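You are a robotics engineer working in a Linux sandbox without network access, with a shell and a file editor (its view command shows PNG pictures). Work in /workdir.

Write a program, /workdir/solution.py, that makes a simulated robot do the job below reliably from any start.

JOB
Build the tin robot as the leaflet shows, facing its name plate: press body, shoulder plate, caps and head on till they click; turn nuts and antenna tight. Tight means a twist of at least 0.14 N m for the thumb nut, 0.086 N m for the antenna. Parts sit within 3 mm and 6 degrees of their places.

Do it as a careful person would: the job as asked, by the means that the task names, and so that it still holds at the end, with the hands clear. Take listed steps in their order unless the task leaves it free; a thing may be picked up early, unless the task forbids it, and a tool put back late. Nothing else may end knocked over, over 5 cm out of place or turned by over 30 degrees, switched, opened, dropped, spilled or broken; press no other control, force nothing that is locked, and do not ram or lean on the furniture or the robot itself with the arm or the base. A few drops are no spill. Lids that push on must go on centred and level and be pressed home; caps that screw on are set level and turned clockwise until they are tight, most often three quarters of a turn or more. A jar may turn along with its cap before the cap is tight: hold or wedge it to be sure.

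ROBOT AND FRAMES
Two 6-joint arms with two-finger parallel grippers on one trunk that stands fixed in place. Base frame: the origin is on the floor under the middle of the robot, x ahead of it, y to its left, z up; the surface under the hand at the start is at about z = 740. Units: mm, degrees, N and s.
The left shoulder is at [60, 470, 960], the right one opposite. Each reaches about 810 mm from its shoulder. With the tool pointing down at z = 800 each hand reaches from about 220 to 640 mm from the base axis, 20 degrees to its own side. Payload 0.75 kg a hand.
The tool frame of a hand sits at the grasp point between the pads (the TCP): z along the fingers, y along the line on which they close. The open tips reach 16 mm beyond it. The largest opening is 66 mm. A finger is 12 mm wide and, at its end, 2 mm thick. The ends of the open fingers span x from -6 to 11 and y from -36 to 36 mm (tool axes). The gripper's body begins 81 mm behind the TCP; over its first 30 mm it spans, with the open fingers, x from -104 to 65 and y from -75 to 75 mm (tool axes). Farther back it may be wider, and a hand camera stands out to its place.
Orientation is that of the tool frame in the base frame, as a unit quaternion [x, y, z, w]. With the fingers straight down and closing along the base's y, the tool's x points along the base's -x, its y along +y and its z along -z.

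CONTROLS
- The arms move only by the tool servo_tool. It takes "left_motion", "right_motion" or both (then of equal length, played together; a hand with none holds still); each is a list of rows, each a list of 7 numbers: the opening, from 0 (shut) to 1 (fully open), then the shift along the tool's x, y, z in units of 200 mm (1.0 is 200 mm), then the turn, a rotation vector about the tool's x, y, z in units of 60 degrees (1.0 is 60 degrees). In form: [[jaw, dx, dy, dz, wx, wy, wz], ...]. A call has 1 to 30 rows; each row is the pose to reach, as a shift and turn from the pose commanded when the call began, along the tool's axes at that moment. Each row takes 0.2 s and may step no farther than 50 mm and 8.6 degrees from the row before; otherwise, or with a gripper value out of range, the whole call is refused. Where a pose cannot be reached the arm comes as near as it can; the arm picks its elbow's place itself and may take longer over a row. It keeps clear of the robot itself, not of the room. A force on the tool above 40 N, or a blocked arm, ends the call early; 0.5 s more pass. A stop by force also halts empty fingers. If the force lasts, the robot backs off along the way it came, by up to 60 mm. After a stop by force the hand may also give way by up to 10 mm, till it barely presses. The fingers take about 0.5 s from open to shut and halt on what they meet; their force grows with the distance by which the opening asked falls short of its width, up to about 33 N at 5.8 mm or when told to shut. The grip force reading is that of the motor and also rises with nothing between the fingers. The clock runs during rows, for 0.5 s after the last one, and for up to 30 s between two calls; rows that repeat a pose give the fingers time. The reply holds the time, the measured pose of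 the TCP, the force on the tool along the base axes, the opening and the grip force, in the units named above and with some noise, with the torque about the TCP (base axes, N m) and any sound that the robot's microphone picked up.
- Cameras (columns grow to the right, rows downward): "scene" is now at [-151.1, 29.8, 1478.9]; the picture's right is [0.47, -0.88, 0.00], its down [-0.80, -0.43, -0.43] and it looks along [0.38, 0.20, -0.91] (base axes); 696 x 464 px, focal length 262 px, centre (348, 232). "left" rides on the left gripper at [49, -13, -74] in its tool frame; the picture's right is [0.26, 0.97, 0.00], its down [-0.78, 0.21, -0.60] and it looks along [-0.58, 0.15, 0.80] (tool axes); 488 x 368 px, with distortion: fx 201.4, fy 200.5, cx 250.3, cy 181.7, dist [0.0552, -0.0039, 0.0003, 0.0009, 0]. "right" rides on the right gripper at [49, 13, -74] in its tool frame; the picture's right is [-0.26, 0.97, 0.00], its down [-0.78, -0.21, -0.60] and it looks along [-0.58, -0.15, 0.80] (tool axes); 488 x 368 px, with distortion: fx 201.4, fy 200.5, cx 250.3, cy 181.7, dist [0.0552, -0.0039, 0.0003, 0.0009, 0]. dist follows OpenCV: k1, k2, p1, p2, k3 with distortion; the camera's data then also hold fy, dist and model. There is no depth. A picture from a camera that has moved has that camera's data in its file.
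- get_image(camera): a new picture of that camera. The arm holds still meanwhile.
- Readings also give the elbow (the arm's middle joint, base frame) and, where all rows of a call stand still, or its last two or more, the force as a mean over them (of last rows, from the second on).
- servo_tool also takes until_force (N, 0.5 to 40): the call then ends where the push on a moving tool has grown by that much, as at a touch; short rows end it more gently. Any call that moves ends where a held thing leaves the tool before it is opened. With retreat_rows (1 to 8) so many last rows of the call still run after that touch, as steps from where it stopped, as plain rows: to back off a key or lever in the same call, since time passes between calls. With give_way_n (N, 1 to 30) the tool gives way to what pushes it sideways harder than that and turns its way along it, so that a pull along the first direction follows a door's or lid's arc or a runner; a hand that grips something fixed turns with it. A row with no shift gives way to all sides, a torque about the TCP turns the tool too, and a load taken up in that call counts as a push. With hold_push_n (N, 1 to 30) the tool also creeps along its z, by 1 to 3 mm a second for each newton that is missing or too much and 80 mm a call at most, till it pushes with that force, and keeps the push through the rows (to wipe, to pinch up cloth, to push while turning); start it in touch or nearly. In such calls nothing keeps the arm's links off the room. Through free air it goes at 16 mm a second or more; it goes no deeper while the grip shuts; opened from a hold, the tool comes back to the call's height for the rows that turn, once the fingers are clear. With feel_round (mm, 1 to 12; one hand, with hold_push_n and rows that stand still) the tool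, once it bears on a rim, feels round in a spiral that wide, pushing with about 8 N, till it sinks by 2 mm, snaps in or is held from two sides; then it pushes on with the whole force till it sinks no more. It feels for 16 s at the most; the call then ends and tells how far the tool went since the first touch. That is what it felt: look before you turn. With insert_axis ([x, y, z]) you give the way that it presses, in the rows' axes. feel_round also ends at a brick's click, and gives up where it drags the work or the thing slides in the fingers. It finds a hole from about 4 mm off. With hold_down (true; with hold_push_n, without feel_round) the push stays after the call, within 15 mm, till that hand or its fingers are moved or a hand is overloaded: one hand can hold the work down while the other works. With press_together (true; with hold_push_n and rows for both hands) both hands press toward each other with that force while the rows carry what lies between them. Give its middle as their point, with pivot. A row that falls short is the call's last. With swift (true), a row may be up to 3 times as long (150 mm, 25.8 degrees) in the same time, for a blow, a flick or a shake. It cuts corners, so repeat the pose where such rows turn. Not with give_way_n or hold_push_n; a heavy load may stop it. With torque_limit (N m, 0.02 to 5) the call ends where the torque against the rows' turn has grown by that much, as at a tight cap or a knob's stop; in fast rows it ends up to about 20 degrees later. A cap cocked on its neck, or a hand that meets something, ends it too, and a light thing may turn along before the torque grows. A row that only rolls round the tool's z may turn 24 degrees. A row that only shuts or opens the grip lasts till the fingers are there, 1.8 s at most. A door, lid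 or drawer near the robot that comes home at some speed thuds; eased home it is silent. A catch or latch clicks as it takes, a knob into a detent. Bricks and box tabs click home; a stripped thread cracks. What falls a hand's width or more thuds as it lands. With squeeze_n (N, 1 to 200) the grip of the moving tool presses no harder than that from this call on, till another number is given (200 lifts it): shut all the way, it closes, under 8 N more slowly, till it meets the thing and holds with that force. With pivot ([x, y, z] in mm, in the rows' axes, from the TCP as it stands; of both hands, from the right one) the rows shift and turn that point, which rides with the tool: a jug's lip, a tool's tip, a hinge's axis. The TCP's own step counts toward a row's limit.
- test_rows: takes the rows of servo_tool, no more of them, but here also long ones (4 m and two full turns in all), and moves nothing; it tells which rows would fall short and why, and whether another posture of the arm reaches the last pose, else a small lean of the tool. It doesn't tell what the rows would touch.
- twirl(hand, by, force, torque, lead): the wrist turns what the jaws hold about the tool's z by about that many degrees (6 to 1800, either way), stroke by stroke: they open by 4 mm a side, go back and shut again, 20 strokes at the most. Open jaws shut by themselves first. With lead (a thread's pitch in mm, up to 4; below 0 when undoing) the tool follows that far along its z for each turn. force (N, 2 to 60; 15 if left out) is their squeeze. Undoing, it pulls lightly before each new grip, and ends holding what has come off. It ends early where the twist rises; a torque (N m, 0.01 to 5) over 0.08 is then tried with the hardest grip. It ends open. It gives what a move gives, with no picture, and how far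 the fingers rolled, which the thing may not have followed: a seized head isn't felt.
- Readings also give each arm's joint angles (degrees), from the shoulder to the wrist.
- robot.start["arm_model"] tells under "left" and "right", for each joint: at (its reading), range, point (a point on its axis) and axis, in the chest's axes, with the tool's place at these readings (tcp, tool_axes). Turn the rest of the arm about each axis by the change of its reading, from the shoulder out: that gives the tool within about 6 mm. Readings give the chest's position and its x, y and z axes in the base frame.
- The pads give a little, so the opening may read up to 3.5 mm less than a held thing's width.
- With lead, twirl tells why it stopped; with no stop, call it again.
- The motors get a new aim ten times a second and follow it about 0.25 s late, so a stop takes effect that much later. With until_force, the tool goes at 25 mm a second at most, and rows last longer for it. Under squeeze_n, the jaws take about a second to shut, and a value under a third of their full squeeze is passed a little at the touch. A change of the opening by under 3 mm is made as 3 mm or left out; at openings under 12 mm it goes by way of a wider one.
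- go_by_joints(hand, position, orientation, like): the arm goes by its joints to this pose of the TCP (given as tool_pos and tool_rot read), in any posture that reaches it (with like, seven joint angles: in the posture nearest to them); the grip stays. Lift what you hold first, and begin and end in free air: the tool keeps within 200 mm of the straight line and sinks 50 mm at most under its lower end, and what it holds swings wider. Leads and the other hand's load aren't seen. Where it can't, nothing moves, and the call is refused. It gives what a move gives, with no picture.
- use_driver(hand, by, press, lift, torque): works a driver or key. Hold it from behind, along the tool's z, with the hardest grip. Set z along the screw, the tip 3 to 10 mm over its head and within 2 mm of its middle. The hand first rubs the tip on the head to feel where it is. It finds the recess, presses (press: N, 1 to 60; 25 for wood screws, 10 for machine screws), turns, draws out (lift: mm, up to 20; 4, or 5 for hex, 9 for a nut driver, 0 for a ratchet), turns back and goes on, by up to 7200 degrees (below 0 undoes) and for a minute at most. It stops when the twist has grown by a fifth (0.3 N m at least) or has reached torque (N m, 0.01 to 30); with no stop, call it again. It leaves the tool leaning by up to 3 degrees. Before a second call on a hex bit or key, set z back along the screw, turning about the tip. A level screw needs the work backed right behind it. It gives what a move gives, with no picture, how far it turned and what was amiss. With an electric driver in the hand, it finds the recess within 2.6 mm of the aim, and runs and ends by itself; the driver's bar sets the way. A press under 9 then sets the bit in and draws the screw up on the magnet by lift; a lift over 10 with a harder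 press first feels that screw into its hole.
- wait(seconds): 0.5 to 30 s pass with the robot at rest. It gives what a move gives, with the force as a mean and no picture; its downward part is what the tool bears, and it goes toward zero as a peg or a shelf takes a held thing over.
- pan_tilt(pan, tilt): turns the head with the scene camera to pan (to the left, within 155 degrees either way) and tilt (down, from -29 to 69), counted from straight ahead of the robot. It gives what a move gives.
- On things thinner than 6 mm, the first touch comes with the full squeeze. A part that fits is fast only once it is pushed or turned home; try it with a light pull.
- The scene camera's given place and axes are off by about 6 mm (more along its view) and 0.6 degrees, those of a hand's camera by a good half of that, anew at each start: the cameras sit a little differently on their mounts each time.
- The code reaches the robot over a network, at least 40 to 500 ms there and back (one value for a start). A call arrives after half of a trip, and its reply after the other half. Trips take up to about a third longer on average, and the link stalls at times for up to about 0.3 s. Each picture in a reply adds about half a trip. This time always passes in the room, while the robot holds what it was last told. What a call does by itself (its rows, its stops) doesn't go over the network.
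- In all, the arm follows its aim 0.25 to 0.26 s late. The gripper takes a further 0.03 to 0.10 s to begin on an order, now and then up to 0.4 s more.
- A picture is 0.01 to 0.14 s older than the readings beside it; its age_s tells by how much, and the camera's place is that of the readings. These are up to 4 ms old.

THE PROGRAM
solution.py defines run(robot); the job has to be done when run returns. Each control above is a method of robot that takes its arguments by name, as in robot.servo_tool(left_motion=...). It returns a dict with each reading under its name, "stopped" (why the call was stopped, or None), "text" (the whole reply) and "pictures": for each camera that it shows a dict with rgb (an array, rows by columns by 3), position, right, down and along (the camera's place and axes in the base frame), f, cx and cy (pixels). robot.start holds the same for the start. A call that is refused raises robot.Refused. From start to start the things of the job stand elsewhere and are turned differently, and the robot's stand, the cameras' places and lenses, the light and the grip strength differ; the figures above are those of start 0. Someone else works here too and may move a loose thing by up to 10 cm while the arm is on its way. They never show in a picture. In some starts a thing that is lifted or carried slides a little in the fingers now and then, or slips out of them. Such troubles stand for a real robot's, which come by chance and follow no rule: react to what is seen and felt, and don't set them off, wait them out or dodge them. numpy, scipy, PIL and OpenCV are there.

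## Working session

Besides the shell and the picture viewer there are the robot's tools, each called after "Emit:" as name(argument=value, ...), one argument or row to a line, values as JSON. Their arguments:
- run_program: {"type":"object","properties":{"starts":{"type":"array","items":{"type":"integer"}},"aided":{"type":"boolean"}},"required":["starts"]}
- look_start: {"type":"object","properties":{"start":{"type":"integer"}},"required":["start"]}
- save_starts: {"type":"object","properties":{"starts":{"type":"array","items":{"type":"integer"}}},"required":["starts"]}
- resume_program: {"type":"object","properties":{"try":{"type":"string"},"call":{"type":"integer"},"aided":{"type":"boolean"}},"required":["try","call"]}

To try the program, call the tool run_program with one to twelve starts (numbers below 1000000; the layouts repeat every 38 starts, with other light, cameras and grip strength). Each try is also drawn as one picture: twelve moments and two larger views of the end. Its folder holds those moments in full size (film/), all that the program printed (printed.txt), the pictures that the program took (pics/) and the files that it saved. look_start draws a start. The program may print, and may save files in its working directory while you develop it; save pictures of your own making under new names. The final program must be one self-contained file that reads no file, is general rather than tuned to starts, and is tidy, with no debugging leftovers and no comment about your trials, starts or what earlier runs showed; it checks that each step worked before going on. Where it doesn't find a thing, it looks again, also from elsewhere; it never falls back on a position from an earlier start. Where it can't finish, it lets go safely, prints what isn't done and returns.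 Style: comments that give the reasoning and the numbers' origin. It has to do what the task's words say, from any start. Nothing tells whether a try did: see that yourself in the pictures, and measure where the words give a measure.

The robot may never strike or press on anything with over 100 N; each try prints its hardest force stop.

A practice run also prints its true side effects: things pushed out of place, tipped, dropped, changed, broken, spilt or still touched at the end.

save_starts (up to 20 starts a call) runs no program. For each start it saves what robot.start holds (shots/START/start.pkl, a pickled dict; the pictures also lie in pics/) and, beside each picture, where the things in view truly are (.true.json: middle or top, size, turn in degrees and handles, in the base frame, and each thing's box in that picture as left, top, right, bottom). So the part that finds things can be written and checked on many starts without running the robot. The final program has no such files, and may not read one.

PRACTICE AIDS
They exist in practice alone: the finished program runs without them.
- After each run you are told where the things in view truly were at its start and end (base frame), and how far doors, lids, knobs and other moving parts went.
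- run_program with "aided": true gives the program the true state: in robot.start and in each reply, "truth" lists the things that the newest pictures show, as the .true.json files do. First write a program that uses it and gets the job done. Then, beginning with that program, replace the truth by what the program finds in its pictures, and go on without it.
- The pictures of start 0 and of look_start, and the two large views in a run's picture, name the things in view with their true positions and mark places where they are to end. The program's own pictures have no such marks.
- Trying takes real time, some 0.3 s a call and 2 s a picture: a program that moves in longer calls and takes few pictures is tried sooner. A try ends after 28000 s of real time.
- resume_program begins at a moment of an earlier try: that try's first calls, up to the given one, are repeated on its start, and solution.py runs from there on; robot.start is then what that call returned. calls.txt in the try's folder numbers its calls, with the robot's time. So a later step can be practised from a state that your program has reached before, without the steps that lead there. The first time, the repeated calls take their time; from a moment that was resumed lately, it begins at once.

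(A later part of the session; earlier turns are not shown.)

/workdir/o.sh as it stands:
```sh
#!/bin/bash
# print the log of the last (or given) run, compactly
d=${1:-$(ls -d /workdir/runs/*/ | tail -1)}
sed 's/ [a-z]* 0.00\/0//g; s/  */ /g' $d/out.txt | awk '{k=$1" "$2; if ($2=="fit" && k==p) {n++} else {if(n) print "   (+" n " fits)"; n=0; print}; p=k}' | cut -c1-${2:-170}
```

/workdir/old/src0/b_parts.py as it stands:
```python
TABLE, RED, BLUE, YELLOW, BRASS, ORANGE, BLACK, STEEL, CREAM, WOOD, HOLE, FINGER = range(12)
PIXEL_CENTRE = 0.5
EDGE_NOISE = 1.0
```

Emit:
resume_program(
  try="041_start4",
  call=760,
  aided=true,
)

```text
start 4: the program crashed; ended at 1704 s after 83 calls; force stops 0; side effects: none; picture: runs/043_start4/film.png
truly, at the start (base frame, mm): robot stand middle [473.0, 48.0, 790.0], turned 89.0 degrees; robot foot middle [609.0, 535.0, 748.0], turned 17.0 degrees; robot leg middle [460.0, 176.0, 763.0], turned -55.0 degrees; robot foot middle [472.0, 274.0, 748.0], turned 100.0 degrees; robot leg middle [596.0, 176.0, 763.0], turned -75.0 degrees; hip plate middle [346.0, 111.0, 745.0], turned -47.0 degrees; spring motor middle [315.0, 293.0, 757.0], turned 157.0 degrees; chest panel middle [631.0, 401.0, 761.0], turned -84.0 degrees; winding key middle [639.0, 328.0, 763.0], turned -84.0 degrees; robot arm middle [423.0, -224.0, 748.0], turned -83.0 degrees; robot arm middle [579.0, 4.0, 748.0], turned -1.0 degrees; neck ring middle [418.0, -162.0, 745.0], turned -12.0 degrees; crown disc middle [647.0, 157.0, 745.0], turned -103.0 degrees; thumb nut middle [406.0, 301.0, 747.0], turned 54.0 degrees; thumb nut middle [534.0, 212.0, 747.0], turned -36.0 degrees; robot body middle [440.0, 504.0, 768.0], turned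 105.0 degrees
truly, at the end (base frame, mm): robot stand middle [366.0, 178.0, 790.0], turned 78.0 degrees; robot foot middle [377.0, 198.0, 764.0], turned 78.0 degrees; robot leg middle [356.0, 158.0, 795.0], turned -109.0 degrees; robot foot middle [367.0, 155.0, 764.0], turned 78.0 degrees; robot leg middle [365.0, 201.0, 795.0], turned -132.0 degrees; hip plate middle [361.0, 179.0, 823.0], turned -102.0 degrees; robot arm middle [404.0, 222.0, 909.0], turned 77.0 degrees; robot arm middle [383.0, 122.0, 909.0], turned 78.0 degrees; robot body middle [361.0, 179.0, 859.0], turned 78.0 degrees; shoulder plate middle [361.0, 179.0, 907.0], turned 78.0 degrees; shoulder cap middle [351.0, 129.0, 925.0], turned 49.0 degrees; robot head middle [361.0, 179.0, 939.0], turned 78.0 degrees; antenna middle [321.0, 30.0, 747.0], turned 85.0 degrees
Traceback (most recent call last):
  File "solution.py", line 8, in run
    do(sc,k); tr(robot,n)
    ~~^^^^^^
  File "/workdir/xp.py", line 81, in do
    step=sc.steps[k]; nearest(sc,step); sc.fetch(step.part,sc.final_grasps(step)); save(sc,'held %d %s'%(k,step.kind))
                                        ~~~~~~~~^^^^^^^^^^^^^^^^^^^^^^^^^^^^^^^^^
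  File "/workdir/src/h_handle.py", line 320, in fetch
    raise Trouble('the %s could not be brought to hand' % part.kind)
dev.Trouble: the antenna could not be brought to hand
```

```bash
cd /workdir; ./o.sh "" 150
```

```text
760 move antenna right [0. 0. 8.5] 0 -130 [ 596. -112. 747.28] [339.57 18.7 750.46]
763 fit r antenna 0.59/58 jump 0.7
763 move antenna right [0. 0. 8.5] 0 -140 [ 595.95 -110.32 747.26] [339.57 -41.3 750.46]
765 fit r antenna 0.61/47 jump 0.4
766 grasp miss [ 0.53 0.1 -0.75 0.01 -0.1 -0.25] [-7.7 -7.9 3.1] [ 0.25 -0.08 0.2 -0.04 -0.13 0.13]
769 fit r antenna 0.65/42 jump 0.8
769 in hand [-0.05 -1. 0.84 1.8 -0.15 -0.03] 16.90
772 fit r antenna 0.63/42 jump 0.2
772 in hand [-0.06 -0.95 1.02 1.62 -0.2 -0.01] 16.90
773 set down miss [ 0.46 -1.95 -0.07 0.22 -0.22 -0.16] [-6.9 -7.1 5.7]
775 move antenna right [0. 0. 8.5] 180 100 [321.3 -28.42 747.28] [342.25 26.08 750.46]
778 fit r antenna 0.67/76 jump 0.6
779 grasp miss [-0.61 0.77 0.45 -0.31 -0.07 0.17] [0.9 1.8 2.7] [ 0.24 -0.08 0.23 -0.05 -0.25 0.17]
782 fit r antenna 0.72/88 jump 1.5
782 in hand [-0.44 0.8 -0.16 -0.43 1.05 0.45] 16.10
784 fit r antenna 0.69/89 jump 0.6
784 in hand [-0.51 0.64 -0.19 -0.41 1.31 0.41] 16.10
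785 set down miss [-0.36 -1.4 0.77 0.1 -0.1 0.17] [-3.9 -8.8 6. ]
787 move antenna left [0. 0. 8.5] 180 100 [320.12 28.58 747.28] [339.57 18.7 750.46]
790 fit l antenna 0.74/76 jump 0.7
791 grasp miss [ 0.33 0.26 -1.09 0.07 0.04 -0.39] [ 2.6 -1. 2.1] [ 0.03 0.07 -0.04 0.13 -0. -0.01]
794 fit l antenna 0.70/87 jump 1.3
794 in hand [-0.24 -0.15 -0.32 -0.61 1.11 0.23] 16.10
796 fit l antenna 0.72/87 jump 0.9
796 in hand [-0.42 -0.1 -0.29 -0.29 1.23 0.34] 16.10
797 set down miss [ 1.42 0.06 0.45 -0.05 0.34 0.16] [-0.6 3.7 7.2]
799 move antenna left [0. 0. 8.5] 180 100 [318.74 30.85 747.28] [339.57 18.7 750.46]
801 fit l antenna 0.71/78 jump 0.4
802 grasp miss [1.08 0.13 1.41 0.05 0.17 0.12] [0.5 1.9 2.2] [ 0.03 0.08 0.03 0.18 -0.05 -0.06]
805 fit l antenna 0.72/89 jump 1.2
805 in hand [-0.37 1.48 -0.83 0.65 0.65 0.36] 16.10
807 fit l antenna 0.73/89 jump 0.7
807 in hand [-0.52 1.5 -0.86 0.93 0.86 0.51] 16.10
808 set down miss [-0.7 -0.01 0.28 0.24 -0.18 -0.08] [ 3. -2.6 5.5]
810 move antenna left [0. 0. 8.5] 180 100 [320.59 29.56 747.28] [339.57 18.7 750.46]
812 fit l antenna 0.71/80 jump 0.4
813 grasp miss [-0.69 0.5 -1.13 -0.04 0.15 0.11] [ 0.8 -0.1 1.9] [ 0. 0.1 -0.08 0.19 0.07 -0.13]
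816 fit l antenna 0.73/87 jump 0.7
816 in hand [-0.24 -0.47 0.78 -0.24 0.49 0.09] 16.10
818 fit l antenna 0.71/87 jump 0.4
818 in hand [-0.34 -0.52 0.8 -0.31 0.62 0.13] 16.10
819 set down miss [-0.29 -1.23 0.27 0.02 -0.08 -0.2 ] [ 1.9 -1.3 6.3]
821 move antenna left [0. 0. 8.5] 180 100 [319.62 28.73 747.28] [339.57 18.7 750.46]
823 fit l antenna 0.72/80 jump 0.2
824 grasp miss [-0.03 -1.44 0.33 0.05 -0.2 0.16] [ 1.3 -1.7 1.8] [ 0.05 0.11 -0.08 0.17 0. -0.12]
827 fit l antenna 0.73/88 jump 0.9
827 in hand [-0.24 0.72 0.05 -0.33 0.13 0.14] 16.10
829 fit l antenna 0.72/88 jump 0.6
829 in hand [-0.36 0.73 0.05 -0.18 0.24 0.25] 16.10
830 set down miss [ 2.61 -0.9 0.39 -0.15 0.21 0.16] [-3.2 6. 5.5]
832 move antenna left [0. 0. 8.5] 180 100 [317.28 30.62 747.28] [339.57 18.7 750.46]
834 fit l antenna 0.71/77 jump 0.2
835 grasp miss [ 0.52 -0.09 0.87 -0.09 0.09 -0.3 ] [-0.3 1. 2.5] [ 0.07 0.14 -0.08 0.16 0.01 -0.01]
838 fit l antenna 0.72/88 jump 1.4
838 in hand [-0.33 1.45 -0.33 0.3 0.33 0.26] 16.10
840 fit l antenna 0.73/87 jump 0.6
840 in hand [-0.45 1.4 -0.31 0.45 0.49 0.36] 16.10
841 set down miss [ 0.74 0.86 0.25 -0.14 0.12 -0.18] [0.2 1.8 4.4]
```

```bash
cd /workdir && wc -l src/*.py xp.py dev.py && cat src/a_geom.py src/b_parts.py
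```

```text
   212 src/a_geom.py
    89 src/b_parts.py
   356 src/c_vision.py
   109 src/d_kin.py
   220 src/e_arm.py
   248 src/f_scene.py
   320 src/h_handle.py
   387 src/i_build.py
   137 xp.py
    24 dev.py
  2102 total
import math
from functools import cache, cached_property
from itertools import islice, product

import cv2
import numpy as np
from scipy.spatial import ConvexHull
from scipy.spatial.distance import cdist
from scipy.spatial.transform import Rotation

# ---------------------------------------------------------------------------
# Poses: 4 x 4 matrices in mm; angles in degrees unless a name says otherwise.
# ---------------------------------------------------------------------------

X, Y, Z = np.eye(3)
RAD = math.pi / 180


def unit(v):
    return np.asarray(v, float) / (np.linalg.norm(v) + 1e-12)


def wrap(angle):
    return (angle + 180) % 360 - 180


def shift(x=0.0, y=0.0, z=0.0):
    T = np.eye(4)
    T[:3, 3] = x, y, z
    return T


def turn(axis, angle):
    T = np.eye(4)
    T[:3, :3] = cv2.Rodrigues(unit(axis) * (angle * RAD))[0]
    return T


def pose(position, axes):
    T = np.eye(4)
    T[:3, :3] = axes[:3, :3]
    T[:3, 3] = position
    return T


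def inv(T):
    return pose(-T[:3, :3].T @ T[:3, 3], T[:3, :3].T)


def apply(T, points):
    return np.asarray(points, float) @ T[:3, :3].T + T[:3, 3]


def from_step(d):
    """The pose for six numbers: a shift in mm and a rotation vector in degrees."""
    return pose(d[:3], cv2.Rodrigues(np.asarray(d[3:], float) * RAD)[0])


def to_step(T):
    return np.r_[T[:3, 3], Rotation.from_matrix(T[:3, :3]).as_rotvec(degrees=True)]


def adjoint(T):
    """Carries a small step from the frame T into the frame that T is given in."""
    R = T[:3, :3]
    A = np.zeros((6, 6))
    A[:3, :3] = A[3:, 3:] = R
    A[:3, 3:] = np.cross(T[:3, 3], R.T).T * RAD
    return A


def blend(A, B, t):
    return A @ from_step(t * to_step(inv(A) @ B))


def heading(v):
    return math.degrees(math.atan2(v[1], v[0]))


def angle_between(a, b):
    return math.degrees(math.acos(np.clip(unit(a) @ unit(b), -1, 1)))


# ---------------------------------------------------------------------------
# Shapes: a part is a union of convex solids, with flat marks on their faces.
# ---------------------------------------------------------------------------

def circle(r, n=24):
    a = (np.arange(n) + 0.5) * 2 * math.pi / n
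    # The polygon is a little larger than the circle, so that their mean widths agree.
    return np.c_[np.cos(a), np.sin(a)] * r * (math.pi / n) / math.sin(math.pi / n)


def rect(w, d, r=0.0):
    signs = [(1, 1), (-1, 1), (-1, -1), (1, -1)]
    if r <= 0:
        return np.array(signs) * [w / 2, d / 2]
    return np.array([[sx * (w / 2 - r) + r * math.cos(a), sy * (d / 2 - r) + r * math.sin(a)]
                     for k, (sx, sy) in enumerate(signs) for a in (k * 90 + np.array([0, 30, 60, 90])) * RAD])


class Solid:
    """A convex solid, lofted through level outlines [(z, points), ...] from the bottom up.

    `outline` and `crease` tell how much its outline and its inner edges count in a fit."""

    def __init__(self, levels, colour, at=np.eye(4), crease=0.5, outline=1.0, hides=True):
        self.colour, self.hides = colour, hides
        V = apply(at, np.concatenate([np.c_[p, np.full(len(p), z)] for z, p in levels]))
        m, n = len(levels), len(levels[0][1])
        faces = [[i * n + k, i * n + (k + 1) % n, (i + 1) * n + (k + 1) % n, (i + 1) * n + k]
                 for i in range(m - 1) for k in range(n)]
        faces += [list(range(n))[::-1], list(range((m - 1) * n, m * n))]
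        normals = np.array([unit(np.cross(V[f], V[f[1:] + f[:1]]).sum(0)) for f in faces])
        normals *= np.sign(np.linalg.det(at))
        self.vertices, self.faces = V, faces
        self.planes = np.c_[normals, -(V @ normals.T).max(0)]
        sides = {}
        for j, f in enumerate(faces):
            for a, b in zip(f, f[1:] + f[:1]):
                sides.setdefault((min(a, b), max(a, b)), []).append(j)
        self.ends = V[np.array(list(sides))]
        self.sides = self.planes[np.array(list(sides.values()))]
        sharp = (self.sides[:, 0, :3] * self.sides[:, 1, :3]).sum(1) < math.cos(50 * RAD)
        self.weights = np.c_[np.full(len(sharp), outline), crease * sharp]


class Mark:
    """A hole or a printed figure on a face: a convex outline in the x-y plane of `at`, seen from +z."""

    def __init__(self, points, colour, at, weight=1.0):
        self.colour = colour
        self.vertices = apply(at, np.c_[points, np.zeros(len(points))])
        self.ends = np.stack([self.vertices, np.roll(self.vertices, -1, 0)], 1)
        # Its plane is put 15 mm out, so that it only counts when it is not seen at a grazing angle.
        self.sides = np.tile(np.r_[at[:3, 2], -at[:3, 2] @ at[:3, 3] - 15], (len(points), 2, 1))
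        self.weights = np.tile([0, weight], (len(points), 1))


def box(w, d, z0, z1, colour, x=0.0, y=0.0, corner=0.0, **kw):
    outline = rect(w, d, corner) + [x, y]
    return Solid([(z0, outline), (z1, outline)], colour, **kw)


def lathe(profile, colour, x=0.0, y=0.0, n=24, **kw):
    return Solid([(z, circle(r, n) + [x, y]) for z, r in profile], colour, **kw)


def rod(diameter, z0, z1, colour, x=0.0, y=0.0, **kw):
    return lathe([(z0, diameter / 2), (z1, diameter / 2)], colour, x, y, **kw)


def ball(diameter, z, colour, **kw):
    a = np.array([-75, -45, -15, 15, 45, 75]) * RAD
    return lathe(list(zip(z + 0.51 * diameter * np.sin(a), 0.51 * diameter * np.cos(a))), colour, n=12, **kw)


class Shape:
    def __init__(self, *items):
        self.solids = [s for s in items if isinstance(s, Solid) and s.hides]
        self.vertices = np.concatenate([s.vertices for s in items])
        self.low, self.high = self.vertices.min(0), self.vertices.max(0)
        self.centre = (self.low + self.high) / 2
        self.radius = np.linalg.norm(self.vertices - self.centre, axis=1).max()
        self.planes = np.concatenate([s.planes for s in self.solids])
        self.first_planes = np.cumsum([0] + [len(s.planes) for s in self.solids[:-1]])
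        self.solid_colours = np.array([s.colour for s in self.solids])
        self.ends, self.sides, self.weights = (np.concatenate([getattr(s, k) for s in items])
                                               for k in ('ends', 'sides', 'weights'))
        each = [len(s.ends) for s in items]
        self.middles = np.repeat([s.vertices.mean(0) for s in items], each, axis=0)
        self.colours = np.repeat([s.colour for s in items], each)
        self.printed = np.repeat([isinstance(s, Mark) for s in items], each)

    @cached_property
    def balls(self):
        """Balls of 5 mm radius that fill the shape roughly, for when it is carried."""
        spans = [np.linspace(a + 4, b - 4, int((b - a) / 11) + 1) if b - a > 11 else [(a + b) / 2]
                 for a, b in zip(self.low, self.high)]
        grid = np.stack(np.meshgrid(*spans), -1).reshape(-1, 3)
        grid = grid[self.gaps(grid, np.zeros(len(grid))) < 4]
        return np.c_[grid, np.full(len(grid), 5.0)]

    def gaps(self, points, radii):
        """How far each ball is from the shape at the least; 30 stands for more."""
        gaps = np.full(len(points), 30.0)
        outside = np.linalg.norm(np.maximum(np.maximum(self.low - points, points - self.high), 0), axis=1)
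        near = np.flatnonzero(outside - radii < 30)
        if len(near):
            heights = points[near] @ self.planes[:, :3].T + self.planes[:, 3]
            nearest = np.maximum.reduceat(heights, self.first_planes, axis=1).min(1)
            gaps[near] = np.minimum(np.where(outside[near] > 0, np.maximum(nearest, outside[near]), nearest) - radii[near], 30)
        return gaps

    def edge_weights(self, eye):
        facing = self.sides @ np.r_[eye, 1] > 0
        return self.weights[:, 0] * (facing[:, 0] != facing[:, 1]) + self.weights[:, 1] * facing.all(1)

    def cast(self, eye, rays, margin=0.0):
        """For unit rays from the eye: the distance to the first solid (inf if none) and its colour."""
        depth, colour = np.full(len(rays), np.inf), np.zeros(len(rays), int)
        to_centre = self.centre - eye
        near = np.flatnonzero(to_centre @ to_centre - (rays @ to_centre) ** 2 < (self.radius + abs(margin)) ** 2)
        if len(near):
            rate = rays[near] @ self.planes[:, :3].T
            rate[np.abs(rate) < 1e-9] = 1e-9
            t = (margin - self.planes @ np.r_[eye, 1]) / rate
            enter = np.maximum.reduceat(np.where(rate < 0, t, 0), self.first_planes, axis=1)
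            leave = np.minimum.reduceat(np.where(rate > 0, t, np.inf), self.first_planes, axis=1)
            enter[enter >= leave] = np.inf
            depth[near], colour[near] = enter.min(1), self.solid_colours[enter.argmin(1)]
        return depth, colour


# ---------------------------------------------------------------------------
# The parts, as measured in close pictures. Each frame has its origin in the
# middle of the part's bottom, z up, the robot's front toward -y and its key
# side toward +x. Outlines are up to 0.8 mm under size, as the edges are bevelled.
# ---------------------------------------------------------------------------

TABLE, RED, BLUE, YELLOW, BRASS, ORANGE, BLACK, STEEL, CREAM, WOOD, HOLE, FINGER = range(12)
TABLE_Z = 740.0
PIXEL_CENTRE = 0.5
EDGE_NOISE = 1.0
SWELL, SLIDE = 0.4, 0.15
FOUND = 0.4
FRONT, REAR, RIGHT, LEFT, UNDER = turn(X, 90), turn(X, -90), turn(Y, 90), turn(Y, -90), turn(X, 180)
BOTH = (-1, 1)


def hole(diameter, x, y, z, weight=1.0):
    return Mark(circle(diameter / 2, 16), HOLE, shift(x, y, z), weight)


def wall(w, d, z0, z1, x, y):
    return box(w, d, z0, z1, BLUE, x, y, crease=0, outline=0)


def claw():
    a = np.array([-50, -20, 20, 60, 90, 120, 160, 200, 230]) * RAD
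    outline = np.c_[np.cos(a), np.sin(a)] * 13.8 + [0, -65.4]
    return Solid([(5, outline), (11, outline)], RED, crease=0, outline=0.3)


def dome(radius, z0, z1):
    a = np.array([0, 20, 40, 60, 80]) * RAD
    return [(0, radius)] + list(zip(z0 + (z1 - z0) * np.sin(a), radius * np.cos(a)))


def finger(side):
    """A finger with its pad at y = 0, in the tool's axes: a wedge, the bulge of its hinge, and its root."""
    mirror = np.diag([1.0, side, 1, 1])

    def section(x0, x1, y0, y1):
        return np.array([[x1, y1], [x0, y1], [x0, y0], [x1, y0]])

    root = section(-23, 24, 7.3, 25.8)
    return Shape(Solid([(-55, section(-26, 23, 6.8, 31)), (16.2, section(-1.3, 8.6, 0, 1.8))], FINGER, mirror, crease=0),
                 rod(19, 12, 25.8, FINGER, at=mirror @ shift(18, 0, -49.5) @ REAR, n=20, crease=0),
                 Solid([(-85, root), (-55, root)], FINGER, mirror, crease=0, outline=0))


FINGERS = {side: finger(side) for side in BOTH}
PALM = Shape(box(74, 150, -115, -81, FINGER), box(70, 50, -140, -81, FINGER, x=-69), box(70, 70, -220, -115, FINGER),
             box(30, 50, -100, -68, FINGER, x=50))
SHAPES = {
    'stand': Shape(box(129.1, 99.2, 2.5, 14.7, BLACK, corner=2, crease=0.3),
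                   *[rod(5.6, 15, 100, STEEL, s * 22, 6, n=12) for s in BOTH],
                   *[rod(4.5, 15, 24, STEEL, s * 22, -18, n=12, outline=0.5) for s in BOTH]),
    'foot': Shape(box(31.4, 56.4, 0.6, 16, RED, corner=4.7), hole(7, 0, 11.6, 16),
                  *[Mark(rect(22, 3), STEEL, shift(0, y, 16.3)) for y in (-9, -15, -21)]),
    'leg': Shape(rod(24, 0.5, 46, STEEL, crease=1), hole(6.7, 0, 0, 46)),
    'hip': Shape(box(80, 56, 0, 4.3, YELLOW, corner=1), box(69, 45.1, 4.3, 11, YELLOW),
                 *[hole(6.7, s * 22, 0, 11) for s in BOTH]),
    'nut': Shape(rod(19.4, 0.4, 14, BRASS), hole(6.5, 0, 0, 14)),
    'body': Shape(box(80, 56, 0, 72, BLUE, corner=3, hides=False), wall(74, 50, 26, 45.4, 0, 0), wall(74, 8.5, 45, 65, 0, -20.4),
                  *[wall(78, 3.8, 0, 72, 0, s * 26) for s in BOTH], *[wall(3.8, 54, 0, 72, s * 38, 0) for s in BOTH],
                  Mark(rect(12.6, 12.6), BRASS, shift(40, 3.8, 47.5) @ RIGHT),
                  Mark(rect(72.2, 48.4), BLUE, shift(0, 0, 72), 0.5), Mark(rect(72.2, 48.4), BLUE, UNDER, 0.5)),
    'motor': Shape(box(35.2, 25.3, 0.2, 34, BRASS), Mark(np.array([[2, -6], [14.2, 0], [2, 6]]), RED, shift(0, 0, 34)),
                   Mark(rect(5.7, 5.7), HOLE, shift(17.7, 0, 18.5) @ RIGHT)),
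    'key': Shape(box(25.4, 36, -1.9, 1.9, STEEL, corner=9.4, at=FRONT), box(42, 3.6, -1.8, 1.8, STEEL, x=-33.7)),
    'panel': Shape(box(55.8, 3.8, 0, 35.2, CREAM),
                   *[Mark(rect(6.4, 6.4), colour, shift(x, -2, 8.8) @ FRONT)
                     for x, colour in ((-13.3, RED), (-4.4, YELLOW), (13.3, BLUE))]),
    'rack': Shape(box(149.8, 44, 0, 14, WOOD, corner=1), box(7.5, 13.6, 14, 26.6, WOOD, 12.2, crease=0.2, outline=0.3)),
    'shoulder': Shape(box(124, 56, 6.2, 11.8, RED, corner=5), box(72, 48, 0, 6.2, RED, outline=0.3, crease=0),
                      *[box(8, 8, 11.8, 27.6, STEEL, s * 52) for s in BOTH],
                      *[rod(5.2, 27.6, 35.4, STEEL, s * 52, n=12) for s in BOTH],
                      rod(18.5, 11.8, 21.1, STEEL), box(11.8, 11.8, 21.1, 32.8, STEEL)),
    'arm': Shape(box(20.8, 22.7, 0, 15.8, BLUE, corner=2.8), Mark(rect(8.9, 8.9), HOLE, shift(0, 0, 15.8)),
                 rod(14.3, 11.4, 54, STEEL, at=shift(0, 0, 8) @ FRONT, n=12, outline=0.4, crease=0), claw()),
    'cap': Shape(lathe(dome(10.5, 8.4, 15.8), YELLOW, crease=0)),
    'ring': Shape(rod(29.8, 0.6, 10, BLACK), Mark(circle(10), BLACK, shift(0, 0, 10))),
    'head': Shape(box(47.8, 41.6, 0, 37, BLUE, corner=4.5), rod(5.3, 37, 54.8, STEEL, n=12),
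                  *[rod(13.1, 23.9, 26.9, RED, at=shift(0, 0, 20.3) @ side, n=16) for side in (LEFT, RIGHT)],
                  Mark(rect(12.6, 12.6), HOLE, UNDER, 0.5)),
    'crown': Shape(lathe([(0, 15.7), (8.4, 15.7), (10, 13.8)], ORANGE), hole(6.1, 0, 0, 10)),
    'antenna': Shape(rod(17.4, 0.3, 13.6, STEEL), rod(2.8, 13.6, 38, STEEL, n=8, crease=0), ball(9.4, 41, RED),
                     Mark(circle(3.3, 16), HOLE, UNDER)),
}
```

```bash
cd /workdir && cat src/c_vision.py src/d_kin.py
```

```text
# ---------------------------------------------------------------------------
# Pictures and colours.
# ---------------------------------------------------------------------------

def ramp(x, zero, one):
    return np.clip((x - zero) / (one - zero), 0, 1)


class Picture:
    """One camera picture. Colours are judged against the green table, which takes out the camera's cast."""

    def __init__(self, data, table_tint=None):
        self.rgb = np.asarray(data['rgb'], np.float32)
        self.height, self.width = self.rgb.shape[:2]
        self.f = np.array([data['f'], data.get('fy', data['f'])])
        self.c = np.array([data['cx'], data['cy']]) - PIXEL_CENTRE
        self.dist = np.array(data.get('dist', np.zeros(5)), float)
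        axes = np.c_[data['right'], data['down'], data['along']]
        self.read = pose(data['position'], Rotation.from_matrix(axes).as_matrix())
        logs = np.log(cv2.GaussianBlur(self.rgb, (0, 0), 0.6) + 12)
        tint = np.dstack([logs[..., 0] - logs[..., 1], logs[..., 2] - logs[..., 1], logs.mean(2)])
        some = tint[::4, ::4].reshape(-1, 3)
        green = some[(some[:, 0] + some[:, 1] < -0.2) & (np.abs(some[:, 0] - some[:, 1]) < 0.3) & (some[:, 2] > 4)]
        self.table_tint = np.median(green, axis=0) if len(green) > 300 or table_tint is None else table_tint
        self.tint = tint - self.table_tint
        self.maps = {}

    def project(self, P):
        xy = P[..., :2] / np.maximum(P[..., 2:], 1)
        r2 = np.minimum((xy * xy).sum(-1, keepdims=True), 4)
        k1, k2, p1, p2, k3 = self.dist
        skew = 2 * xy * (xy @ [p2, p1])[..., None] + r2 * [p2, p1]
        return (xy * (1 + r2 * (k1 + r2 * (k2 + r2 * k3))) + skew) * self.f + self.c

    def rays(self, uv):
        uv = np.asarray(uv, float).reshape(-1, 2)
        P = np.c_[(uv - self.c) / self.f, np.ones(len(uv))] * 100
        for _ in range(5):
            P[:, :2] -= (self.project(P) - uv) / self.f * 85
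        return P / np.linalg.norm(P, axis=1, keepdims=True)

    def inside(self, uv, border=3):
        return ((uv >= border) & (uv < [self.width - 1 - border, self.height - 1 - border])).all(-1)

    def likeness(self, colour):
        """How much each pixel looks like the colour, from 0 to 1."""
        if colour not in self.maps:
            self.maps[colour] = colour_likeness(colour, *np.moveaxis(self.tint, 2, 0)).astype(np.float32)
        return self.maps[colour]

    def look_up(self, colours, uv):
        """The likeness at rows of points, each row with its own colour."""
        out = np.zeros(uv.shape[:-1], np.float32)
        for colour in np.unique(colours):
            rows = colours == colour
            out[rows] = sample(self.likeness(colour), uv[rows])
        return out


def sample(image, uv):
    flat = uv.reshape(len(uv), -1, 2).astype(np.float32)
    out = cv2.remap(image, flat, None, cv2.INTER_LINEAR, borderMode=cv2.BORDER_REPLICATE)
    return out.reshape(uv.shape[:-1] + image.shape[2:])


def colour_likeness(colour, red, blue, light):
    """red and blue are the logarithms of R/G and B/G, light that of the brightness; the table has 0, 0, 0."""
    if colour == RED:
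        return ramp(red, 0.3, 0.7) * ramp(blue, -0.3, -0.05)
    if colour == BLUE:
        return ramp(blue - red, 0.15, 0.5) * ramp(blue, 0.1, 0.3)
    if colour in (YELLOW, BRASS):
        return ramp(red - blue, 0.2, 0.6) * ramp(blue, 0.05, -0.2)
    if colour == ORANGE:
        return ramp(red, 0.35, 0.6) * ramp(blue, 0.0, -0.25)
    if colour in (BLACK, FINGER):
        return ramp(light, -0.25, -0.7) * ramp(red + blue, 0.05, 0.2) * ramp(np.abs(red - blue), 0.4, 0.2)
    if colour == HOLE:
        return ramp(light, -0.1, -0.9)
    if colour == STEEL:
        return ramp(red + blue, 0.08, 0.25) * ramp(np.abs(red - blue), 0.3, 0.15) * ramp(light, -1.0, -0.6)
    if colour == CREAM:
        return ramp(red, 0.08, 0.18) * ramp(red, 0.42, 0.32) * ramp(red - blue, 0.08, 0.16) * ramp(light, -0.6, -0.3)
    if colour == WOOD:
        return ramp(red, 0.2, 0.33) * ramp(red, 0.75, 0.6) * ramp(blue, 0.12, 0.02) * ramp(blue, -0.5, -0.35)
    return ramp(np.hypot(red, blue), 0.2, 0.08) * ramp(light, -1.3, -0.9)


# ---------------------------------------------------------------------------
# Fitting shapes to pictures. Every pose that is not known exactly is a Guess
# in a Belief; a Sighting ties a shape to a picture through a chain of
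# poses. The fit moves the guesses till the shapes' edges lie on the picture's.
# ---------------------------------------------------------------------------

class Guess:
    """An uncertain pose. Its errors are small steps in its own frame."""

    def __init__(self, T):
        self.value = T.copy()

    def link(self):
        return self.value, np.eye(6)

    def move(self, step):
        self.value = self.value @ from_step(step)

    def away_from(self, value):
        return to_step(inv(value) @ self.value)


class Back:
    """A link of a chain, gone through backward."""

    def __init__(self, link):
        self.link = link


def follow(chain):
    """The product of a chain of poses, and how it steps (in the chain's first frame) with each guess in it."""
    T, slopes = np.eye(4), []
    for link in chain:
        backward = isinstance(link, Back)
        link = link.link if backward else link
        if isinstance(link, np.ndarray):
            T = T @ (inv(link) if backward else link)
            continue
        own, slope = link.link()
        if backward:
            slopes.append((link, -adjoint(T) @ slope))
            T = T @ inv(own)
        else:
            T = T @ own
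            slopes.append((link, adjoint(T) @ slope))
    return T, slopes


class Sighting:
    """A shape in a picture. The chain leads from the camera to the shape. With weight 0 it only hides others."""

    def __init__(self, picture, shape, chain, weight=1.0):
        self.picture, self.shape, self.chain, self.weight = picture, shape, chain, weight
        self.points = np.zeros((0, 3))
        self.support = self.seen = 0.0

    def place(self):
        self.T = follow(self.chain)[0]
        self.eye = inv(self.T)[:3, 3]
        centre = apply(self.T, self.shape.centre)
        self.way, self.cone = unit(centre), math.asin(min(self.shape.radius / np.linalg.norm(centre), 1))

    def may_cover(self, other):
        return self.cone > 1.5 or self.way @ other.way > math.cos(min(self.cone + other.cone + 0.03, math.pi))

    def cast(self, rays, margin=0.0):
        return self.shape.cast(self.eye, rays @ self.T[:3, :3], margin)

    def lay_points(self, others, spacing):
        """Spreads points along the edges that the camera can see, with the colours to expect on both sides."""
        picture, shape = self.picture, self.shape
        weights = shape.edge_weights(self.eye)
        edges = np.flatnonzero(weights)
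        ends = apply(self.T, shape.ends[edges])
        ahead = ends[..., 2].min(1) > 10
        edges, ends = edges[ahead], picture.project(ends[ahead])
        lengths = np.linalg.norm(ends[:, 1] - ends[:, 0], axis=1) + 1e-9
        marks = np.arange(spacing / 2, lengths.sum(), spacing)
        k = np.searchsorted(np.cumsum(lengths), marks)
        along = 1 - (np.cumsum(lengths)[k] - marks) / lengths[k]
        edges = edges[k]
        ways = shape.ends[edges, 1] - shape.ends[edges, 0]
        points = shape.ends[edges, 0] + along[:, None] * ways
        P = apply(self.T, points)
        uv = picture.project(P)
        tangents = picture.project(apply(self.T, points + 0.01 * ways)) - uv
        normals = tangents[:, ::-1] * [1, -1] / (np.linalg.norm(tangents, axis=1, keepdims=True) + 1e-12)
        inward = picture.project(apply(self.T, shape.middles[edges])) - uv
        normals *= np.where((normals * inward).sum(1) > 0, -1, 1)[:, None]
        distance = np.linalg.norm(P, axis=1)
        rays = np.concatenate([picture.rays(uv + d * normals) for d in (-1.5, 1.5)])
        depth, colour = np.full(len(rays), np.inf), np.full(len(rays), TABLE)
        keep = picture.inside(uv)
        for other in others:
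            d, c = other.cast(rays)
            colour[d < depth] = c[d < depth]
            depth = np.minimum(depth, d)
            # A finger's outline is less sure than a part's, so points keep 1 mm clear of it.
            margin = 1.0 if other.shape.solid_colours[0] == FINGER and other is not self else -0.15
            keep &= other.cast(P / distance[:, None], margin)[0] > distance - 0.3
        depth, colour = depth.reshape(2, -1), colour.reshape(2, -1)
        # Next to the outline of something nearer, the picture's edge would be that thing's.
        keep &= (depth > distance - 8).all(0) | (colour == shape.colours[edges]).all(0) & (depth > distance - 25).all(0)
        keep &= colour[1] != FINGER
        self.inner = np.where(shape.printed[edges] | np.isinf(depth[0]), shape.colours[edges], colour[0])[keep]
        self.outer = colour[1][keep]
        self.edges, self.along = edges[keep], along[keep]
        self.points, self.uv, self.normals = points[keep], uv[keep], normals[keep]
        self.weights = weights[self.edges] * self.weight * spacing / 3

    def find_edges(self, reach):
        """Looks across each point for the three likeliest edges: strong ones that part the right colours."""
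        if not len(self.points):
            return
        steps = np.arange(-reach - 2, reach + 2.1, 0.5)
        across = self.uv[:, None] + steps[:, None] * self.normals[:, None]
        beside = (self.normals[:, ::-1] * [1, -1])[:, None]
        rgb = sum(sample(self.picture.rgb, across + d * beside) for d in (-1, 0, 1)) / 3
        slope = np.linalg.norm(rgb[:, 5:-3] - rgb[:, 3:-5] + rgb[:, 6:-2] - rgb[:, 2:-6], axis=2) / 3
        inner, outer = (self.picture.look_up(c, across) for c in (self.inner, self.outer))
        parts = np.maximum(inner[:, :-8] - inner[:, 8:], 0) + np.maximum(outer[:, 8:] - outer[:, :-8], 0)
        # Where no table shows beyond an outline, the background is unknown and only the inner colour can tell.
        unknown = (self.outer == TABLE) & (outer[:, len(steps) // 2:].max(1) < 0.5)
        parts += 0.55 * inner[:, :-8] * unknown[:, None]
        fits = np.where((self.inner == self.outer)[:, None], 0.1 + 0.3 * (inner[:, :-8] + inner[:, 8:]),
                        0.1 + 0.9 * np.minimum(parts, 1))
        score = slope ** 2 / (slope ** 2 + 10 ** 2) * fits
        before, at, after = slope[:, :-2], slope[:, 1:-1], slope[:, 2:]
        score = score[:, 1:-1] * (at >= before) * (at > after) * (0.5 + 0.5 * at / (at.max(1, keepdims=True) + 1e-6))
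        offsets = steps[5:-5] + 0.25 * (before - after) / np.minimum(before - 2 * at + after, -1e-6)
        best = np.argsort(-score, axis=1)[:, :3]
        self.scores = np.take_along_axis(score, best, 1)
        self.offsets = np.where(self.scores > 0, np.take_along_axis(offsets, best, 1), 0)

    def pull(self, width):
        """The normal equations for a step in the camera's frame; edges beyond `width` pixels fade out."""
        T, slopes = follow(self.chain)
        P = apply(T, self.points)
        gaps = self.offsets - ((self.picture.project(P) - self.uv) * self.normals).sum(1)[:, None]
        odds = self.scores * np.exp(-0.5 * (gaps / width) ** 2)
        shares = odds / (odds.sum(1, keepdims=True) + 0.15)
        n = self.normals * self.picture.f / P[:, 2:]
        g = np.c_[n, -(n * P[:, :2]).sum(1) / P[:, 2]]
        # The last three columns stand for errors that all points share: a swollen outline and a small shift.
        J = np.c_[g, np.cross(P, g) * RAD, np.full(len(P), SWELL), self.normals * SLIDE]
        w = self.weights / max(EDGE_NOISE, 0.5 * width) ** 2
        self.shares = shares.sum(1)
        self.gaps = (shares * gaps).sum(1) / (self.shares + 1e-9)
        self.seen = self.weights.sum() / self.weight
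        self.support = (self.weights * self.shares).sum() / self.weights.sum()
        H, b = (J.T * (w * self.shares)) @ J, J.T @ (w * self.shares * self.gaps)
        shared = H[:6, 6:] @ np.linalg.inv(H[6:, 6:] + np.eye(3))
        return H[:6, :6] - shared @ H[6:, :6], b[:6] - shared @ b[6:], slopes


def lay_out(sightings, spacing):
    for s in sightings:
        s.place()
    active = [s for s in sightings if s.weight]
    for s in active:
        s.lay_points([o for o in sightings if o.picture is s.picture and o.may_cover(s)], spacing)
    return [s for s in active if len(s.points)]


class Belief:
    """A set of guesses with their joint covariance: a Kalman filter whose measurements are pictures."""

    def __init__(self, *pairs):
        self.slots, self.cov = {}, np.zeros((0, 0))
        for guess, spread in pairs:
            self.add(guess, spread)

    def add(self, guess, spread):
        self.slots[guess] = len(self.cov) + np.arange(len(spread))
        self.cov = np.pad(self.cov, (0, len(spread)))
        self.loosen(guess, spread)
        return guess

    def drop(self, guess):
        gone = self.slots.pop(guess, None)
        if gone is not None:
            self.cov = np.delete(np.delete(self.cov, gone, 0), gone, 1)
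            self.slots = {g: k - len(gone) * (k[0] > gone[0]) for g, k in self.slots.items()}

    def loosen(self, guess, spread, keep=1.0):
        """Scales what is known of the guess by `keep` and adds fresh doubt."""
        k = self.slots[guess]
        self.cov[k] *= np.reshape(keep, (-1, 1))
        self.cov[:, k] *= keep
        self.cov[k, k] += np.square(spread) + 1e-8

    def rows(self, slopes):
        S = np.zeros((6, len(self.cov)))
        for guess, slope in slopes:
            if guess in self.slots:
                S[:, self.slots[guess]] += slope
        return S

    def doubt(self, chain):
        """The covariance of a chain's product, as a step in its last frame."""
        T, slopes = follow(chain)
        S = adjoint(inv(T)) @ self.rows(slopes)
        return S @ self.cov @ S.T

    def save(self):
        return {g: g.value for g in self.slots}, dict(self.slots), self.cov.copy()

    def restore(self, saved):
        for guess, value in saved[0].items():
            guess.value = value
        self.slots, self.cov = dict(saved[1]), saved[2].copy()

    def fit(self, sightings, reaches):
        """Moves the guesses to fit the pictures, searching `reaches` pixels wide in turn.

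        Returns how far they moved, in standard deviations."""
        before, firmness = {g: g.value for g in self.slots}, np.linalg.inv(self.cov)
        for reach in reaches:
            active = lay_out(sightings, 4 if reach > 4 else 2.5)
            for s in active:
                s.find_edges(reach)
            for width in np.geomspace(0.5 * reach, max(0.2 * reach, 0.9), 4):
                away = np.concatenate([g.away_from(value) for g, value in before.items()])
                H, b = firmness.copy(), -firmness @ away
                for s in active:
                    own_H, own_b, slopes = s.pull(width)
                    S = self.rows(slopes)
                    H += S.T @ own_H @ S
                    b += S.T @ own_b
                step = np.linalg.solve(H, b)
                for guess, k in self.slots.items():
                    guess.move(step[k])
        self.cov = np.linalg.inv(H)
        self.cov = (self.cov + self.cov.T) / 2
        return math.sqrt((away + step) @ firmness @ (away + step))

    def pin(self, chain, T, spread):
        """Takes it as measured that the chain's product is T, to within the spread."""
        now, slopes = follow(chain)
        S = adjoint(inv(now)) @ self.rows(slopes)
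        gain = self.cov @ S.T @ np.linalg.inv(S @ self.cov @ S.T + np.diag(np.square(spread)))
        step = gain @ to_step(inv(now) @ T)
        for guess, k in self.slots.items():
            guess.move(step[k])
        self.cov = self.cov - gain @ S @ self.cov


def best_shift(sightings, reach, step=2):
    """The shift in the picture that best puts the sightings' outlines between the right colours, and its merit."""
    active = lay_out(sightings, 4)
    if not active:
        return np.zeros(2), 0.0
    picture = active[0].picture
    uv, normals, inner, outer = (np.concatenate([getattr(s, k) for s in active])
                                 for k in ('uv', 'normals', 'inner', 'outer'))
    use = np.flatnonzero(inner != outer)
    if not len(use):
        return np.zeros(2), 0.0
    use = use[::1 + len(use) // 150]
    grid = np.arange(-reach, reach + 1, step)
    shifts = np.stack(np.meshgrid(grid, grid), -1).reshape(-1, 2)
    within, without = (uv[use, None] + d * normals[use, None] + shifts for d in (-2.5, 2.5))
    merit = (picture.look_up(inner[use], within) - picture.look_up(inner[use], without)
             + picture.look_up(outer[use], without) - picture.look_up(outer[use], within)).mean(0) / 2
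    best = np.argmax(merit * (1 - 0.15 * (shifts ** 2).sum(1) / reach ** 2))
    return shifts[best], float(merit[best])


# ---------------------------------------------------------------------------
# The arm's geometry, and how its true pose differs from its readings.
# ---------------------------------------------------------------------------

class Linkage:
    """Forward and inverse kinematics of one arm, with the lengths taken from robot.start['arm_model']."""

    def __init__(self, start, side):
        model = start['arm_model'][side]
        joints = [0, 1, 3, 4, 5, 6]     # The third entry is a joint that this arm doesn't have.
        points, at = np.array(model['point'])[joints], np.array(model['at'])[joints]
        self.limits = np.array(model['range'], float)[joints]
        self.sign = np.sign(model['axis'][0][2])
        self.shoulder = points[1] + [0, 0, round(start['chest position'][2], -1)]
        self.upper, self.fore, self.hand = np.linalg.norm(
            [points[2] - points[1], points[4] - points[2], model['tcp'] - points[4]], axis=1)
        upper = points[2] - points[1]
        self.kink = math.degrees(math.atan2(upper[:2] @ turn(Z, self.sign * at[0])[:2, 0], upper[2])) - at[1]

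    def frames(self, q):
        """The tool's pose, and the axes of the six joints with a point on each."""
        waist = turn(Z, self.sign * q[0])
        elbow = self.shoulder + (waist @ turn(Y, q[1] + self.kink))[:3, 2] * self.upper
        forearm = waist @ turn(Y, q[1] + q[2] - 90) @ turn(X, self.sign * q[3])
        wrist = elbow + forearm[:3, 0] * self.fore
        axes = forearm @ turn(Y, q[4] + 90) @ turn(Z, self.sign * q[5])
        return (pose(wrist + axes[:3, 2] * self.hand, axes),
                np.array([self.sign * Z, waist[:3, 1], waist[:3, 1], self.sign * forearm[:3, 0], forearm[:3, 1],
                          self.sign * axes[:3, 2]]),
                np.array([self.shoulder, self.shoulder, elbow, wrist, wrist, wrist]))

    def tool(self, q):
        return self.frames(q)[0]

    def slopes(self, q):
        """The tool's pose, and its step along its own axes for one degree of each joint."""
        T, axes, points = self.frames(q)
        R = T[:3, :3]
        return T, np.r_[R.T @ np.cross(axes, T[:3, 3] - points).T * RAD, R.T @ axes.T]

    def sag_and_drag(self, q):
        """How far each joint settles from its command under the arm's weight, and how far friction makes it trail.

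        Both are in degrees, and grow with the levers of the elbow, the wrist and the tool about the joint."""
        T, axes, points = self.frames(q)
        masses = np.array([points[2], points[3], T[:3, 3]])
        levers = np.cross(masses[None] - points[:, None], axes[:, None])[..., 2] / 300
        load, elbow_load = levers[1] @ [0.3, 0.5, 0.5], levers[2] @ [0, 0.5, 0.5]
        return (np.array([0, 0.69 * load + 0.05, 0.5 * elbow_load + 0.1, 1.1 * levers[3, 2], 0.5 * levers[4, 2] + 0.08, 0]),
                np.array([0.34, 0.3 + 0.33 * abs(load), 0.5, 0.17, 0.1, 0.26]))

    def solve(self, T):
        """The joint angles that reach the pose with the elbow up: one set for each way that the wrist can bend."""
        wrist = T[:3, 3] - T[:3, 2] * self.hand - self.shoulder
        span = np.linalg.norm(wrist)
        if not 60 < span < self.upper + self.fore - 1:
            return []
        lift = math.acos((self.upper ** 2 + span ** 2 - self.fore ** 2) / (2 * self.upper * span)) / RAD
        bend = math.acos((self.upper ** 2 + self.fore ** 2 - span ** 2) / (2 * self.upper * self.fore)) / RAD
        waist = heading(wrist)
        shoulder, elbow = angle_between(wrist, Z) - lift - self.kink, 180 - bend + self.kink
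        M = (turn(Z, waist) @ turn(Y, shoulder + elbow - 90))[:3, :3].T @ T[:3, :3]
        pitch = angle_between(M[:, 2], X)
        first, last = heading([-M[2, 2], M[1, 2]]), heading([M[0, 0] * -1, M[0, 1]])
        found = []
        for flip in (0, 180):
            found.append(wrap(np.array([self.sign * waist, shoulder, elbow, self.sign * (first + flip),
                                        -pitch if flip else pitch, self.sign * (last + flip)])))
        return sorted(found, key=lambda q: abs(q[3]))


class TrueTool:
    """The true pose of a tool, as a guess of 24 numbers: what the six joints' readings lack, how the arm's
    foot and the hand are off, and a small rest that holds only near the present posture."""

    SPREAD = [1, 1, 1, 3, 3, 3] + [8, 8, 8, 0.5, 0.5, 0.5] + [1, 1, 1, 0.4, 0.4, 0.4] + [0.6, 0.6, 0.6, 0.2, 0.2, 0.2]

    def __init__(self, linkage):
        self.linkage = linkage
        self.value = np.zeros(24)
        self.q = self.known = None

    def move(self, step):
        self.value = self.value + step

    def away_from(self, value):
        return self.value - value

    def at(self, q):
        """The true pose of the tool at these readings, and how it steps with the 24 numbers."""
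        T, by_joint = self.linkage.slopes(q + self.value[:6])
        foot = shift(*self.linkage.shoulder)
        T = foot @ from_step(self.value[6:12]) @ inv(foot) @ T @ from_step(self.value[12:18] + self.value[18:])
        return T, np.c_[by_joint, adjoint(inv(T) @ foot), np.eye(6), np.eye(6)]

    def link(self):
        if self.known is None or self.known[0] is not self.value or self.known[1] is not self.q:
            self.known = self.value, self.q, self.at(self.q)
        return self.known[2]

    def readings(self, T, margin=0.0):
        """The joint readings at which the true tool has this pose."""
        foot = shift(*self.linkage.shoulder)
        T = foot @ inv(from_step(self.value[6:12])) @ inv(foot) @ T @ inv(from_step(self.value[12:18] + self.value[18:]))
        found = [q - self.value[:6] for q in self.linkage.solve(T)]
        low, high = self.linkage.limits.T
        return [q for q in found if (q > low + margin).all() and (q < high - margin).all()]
```

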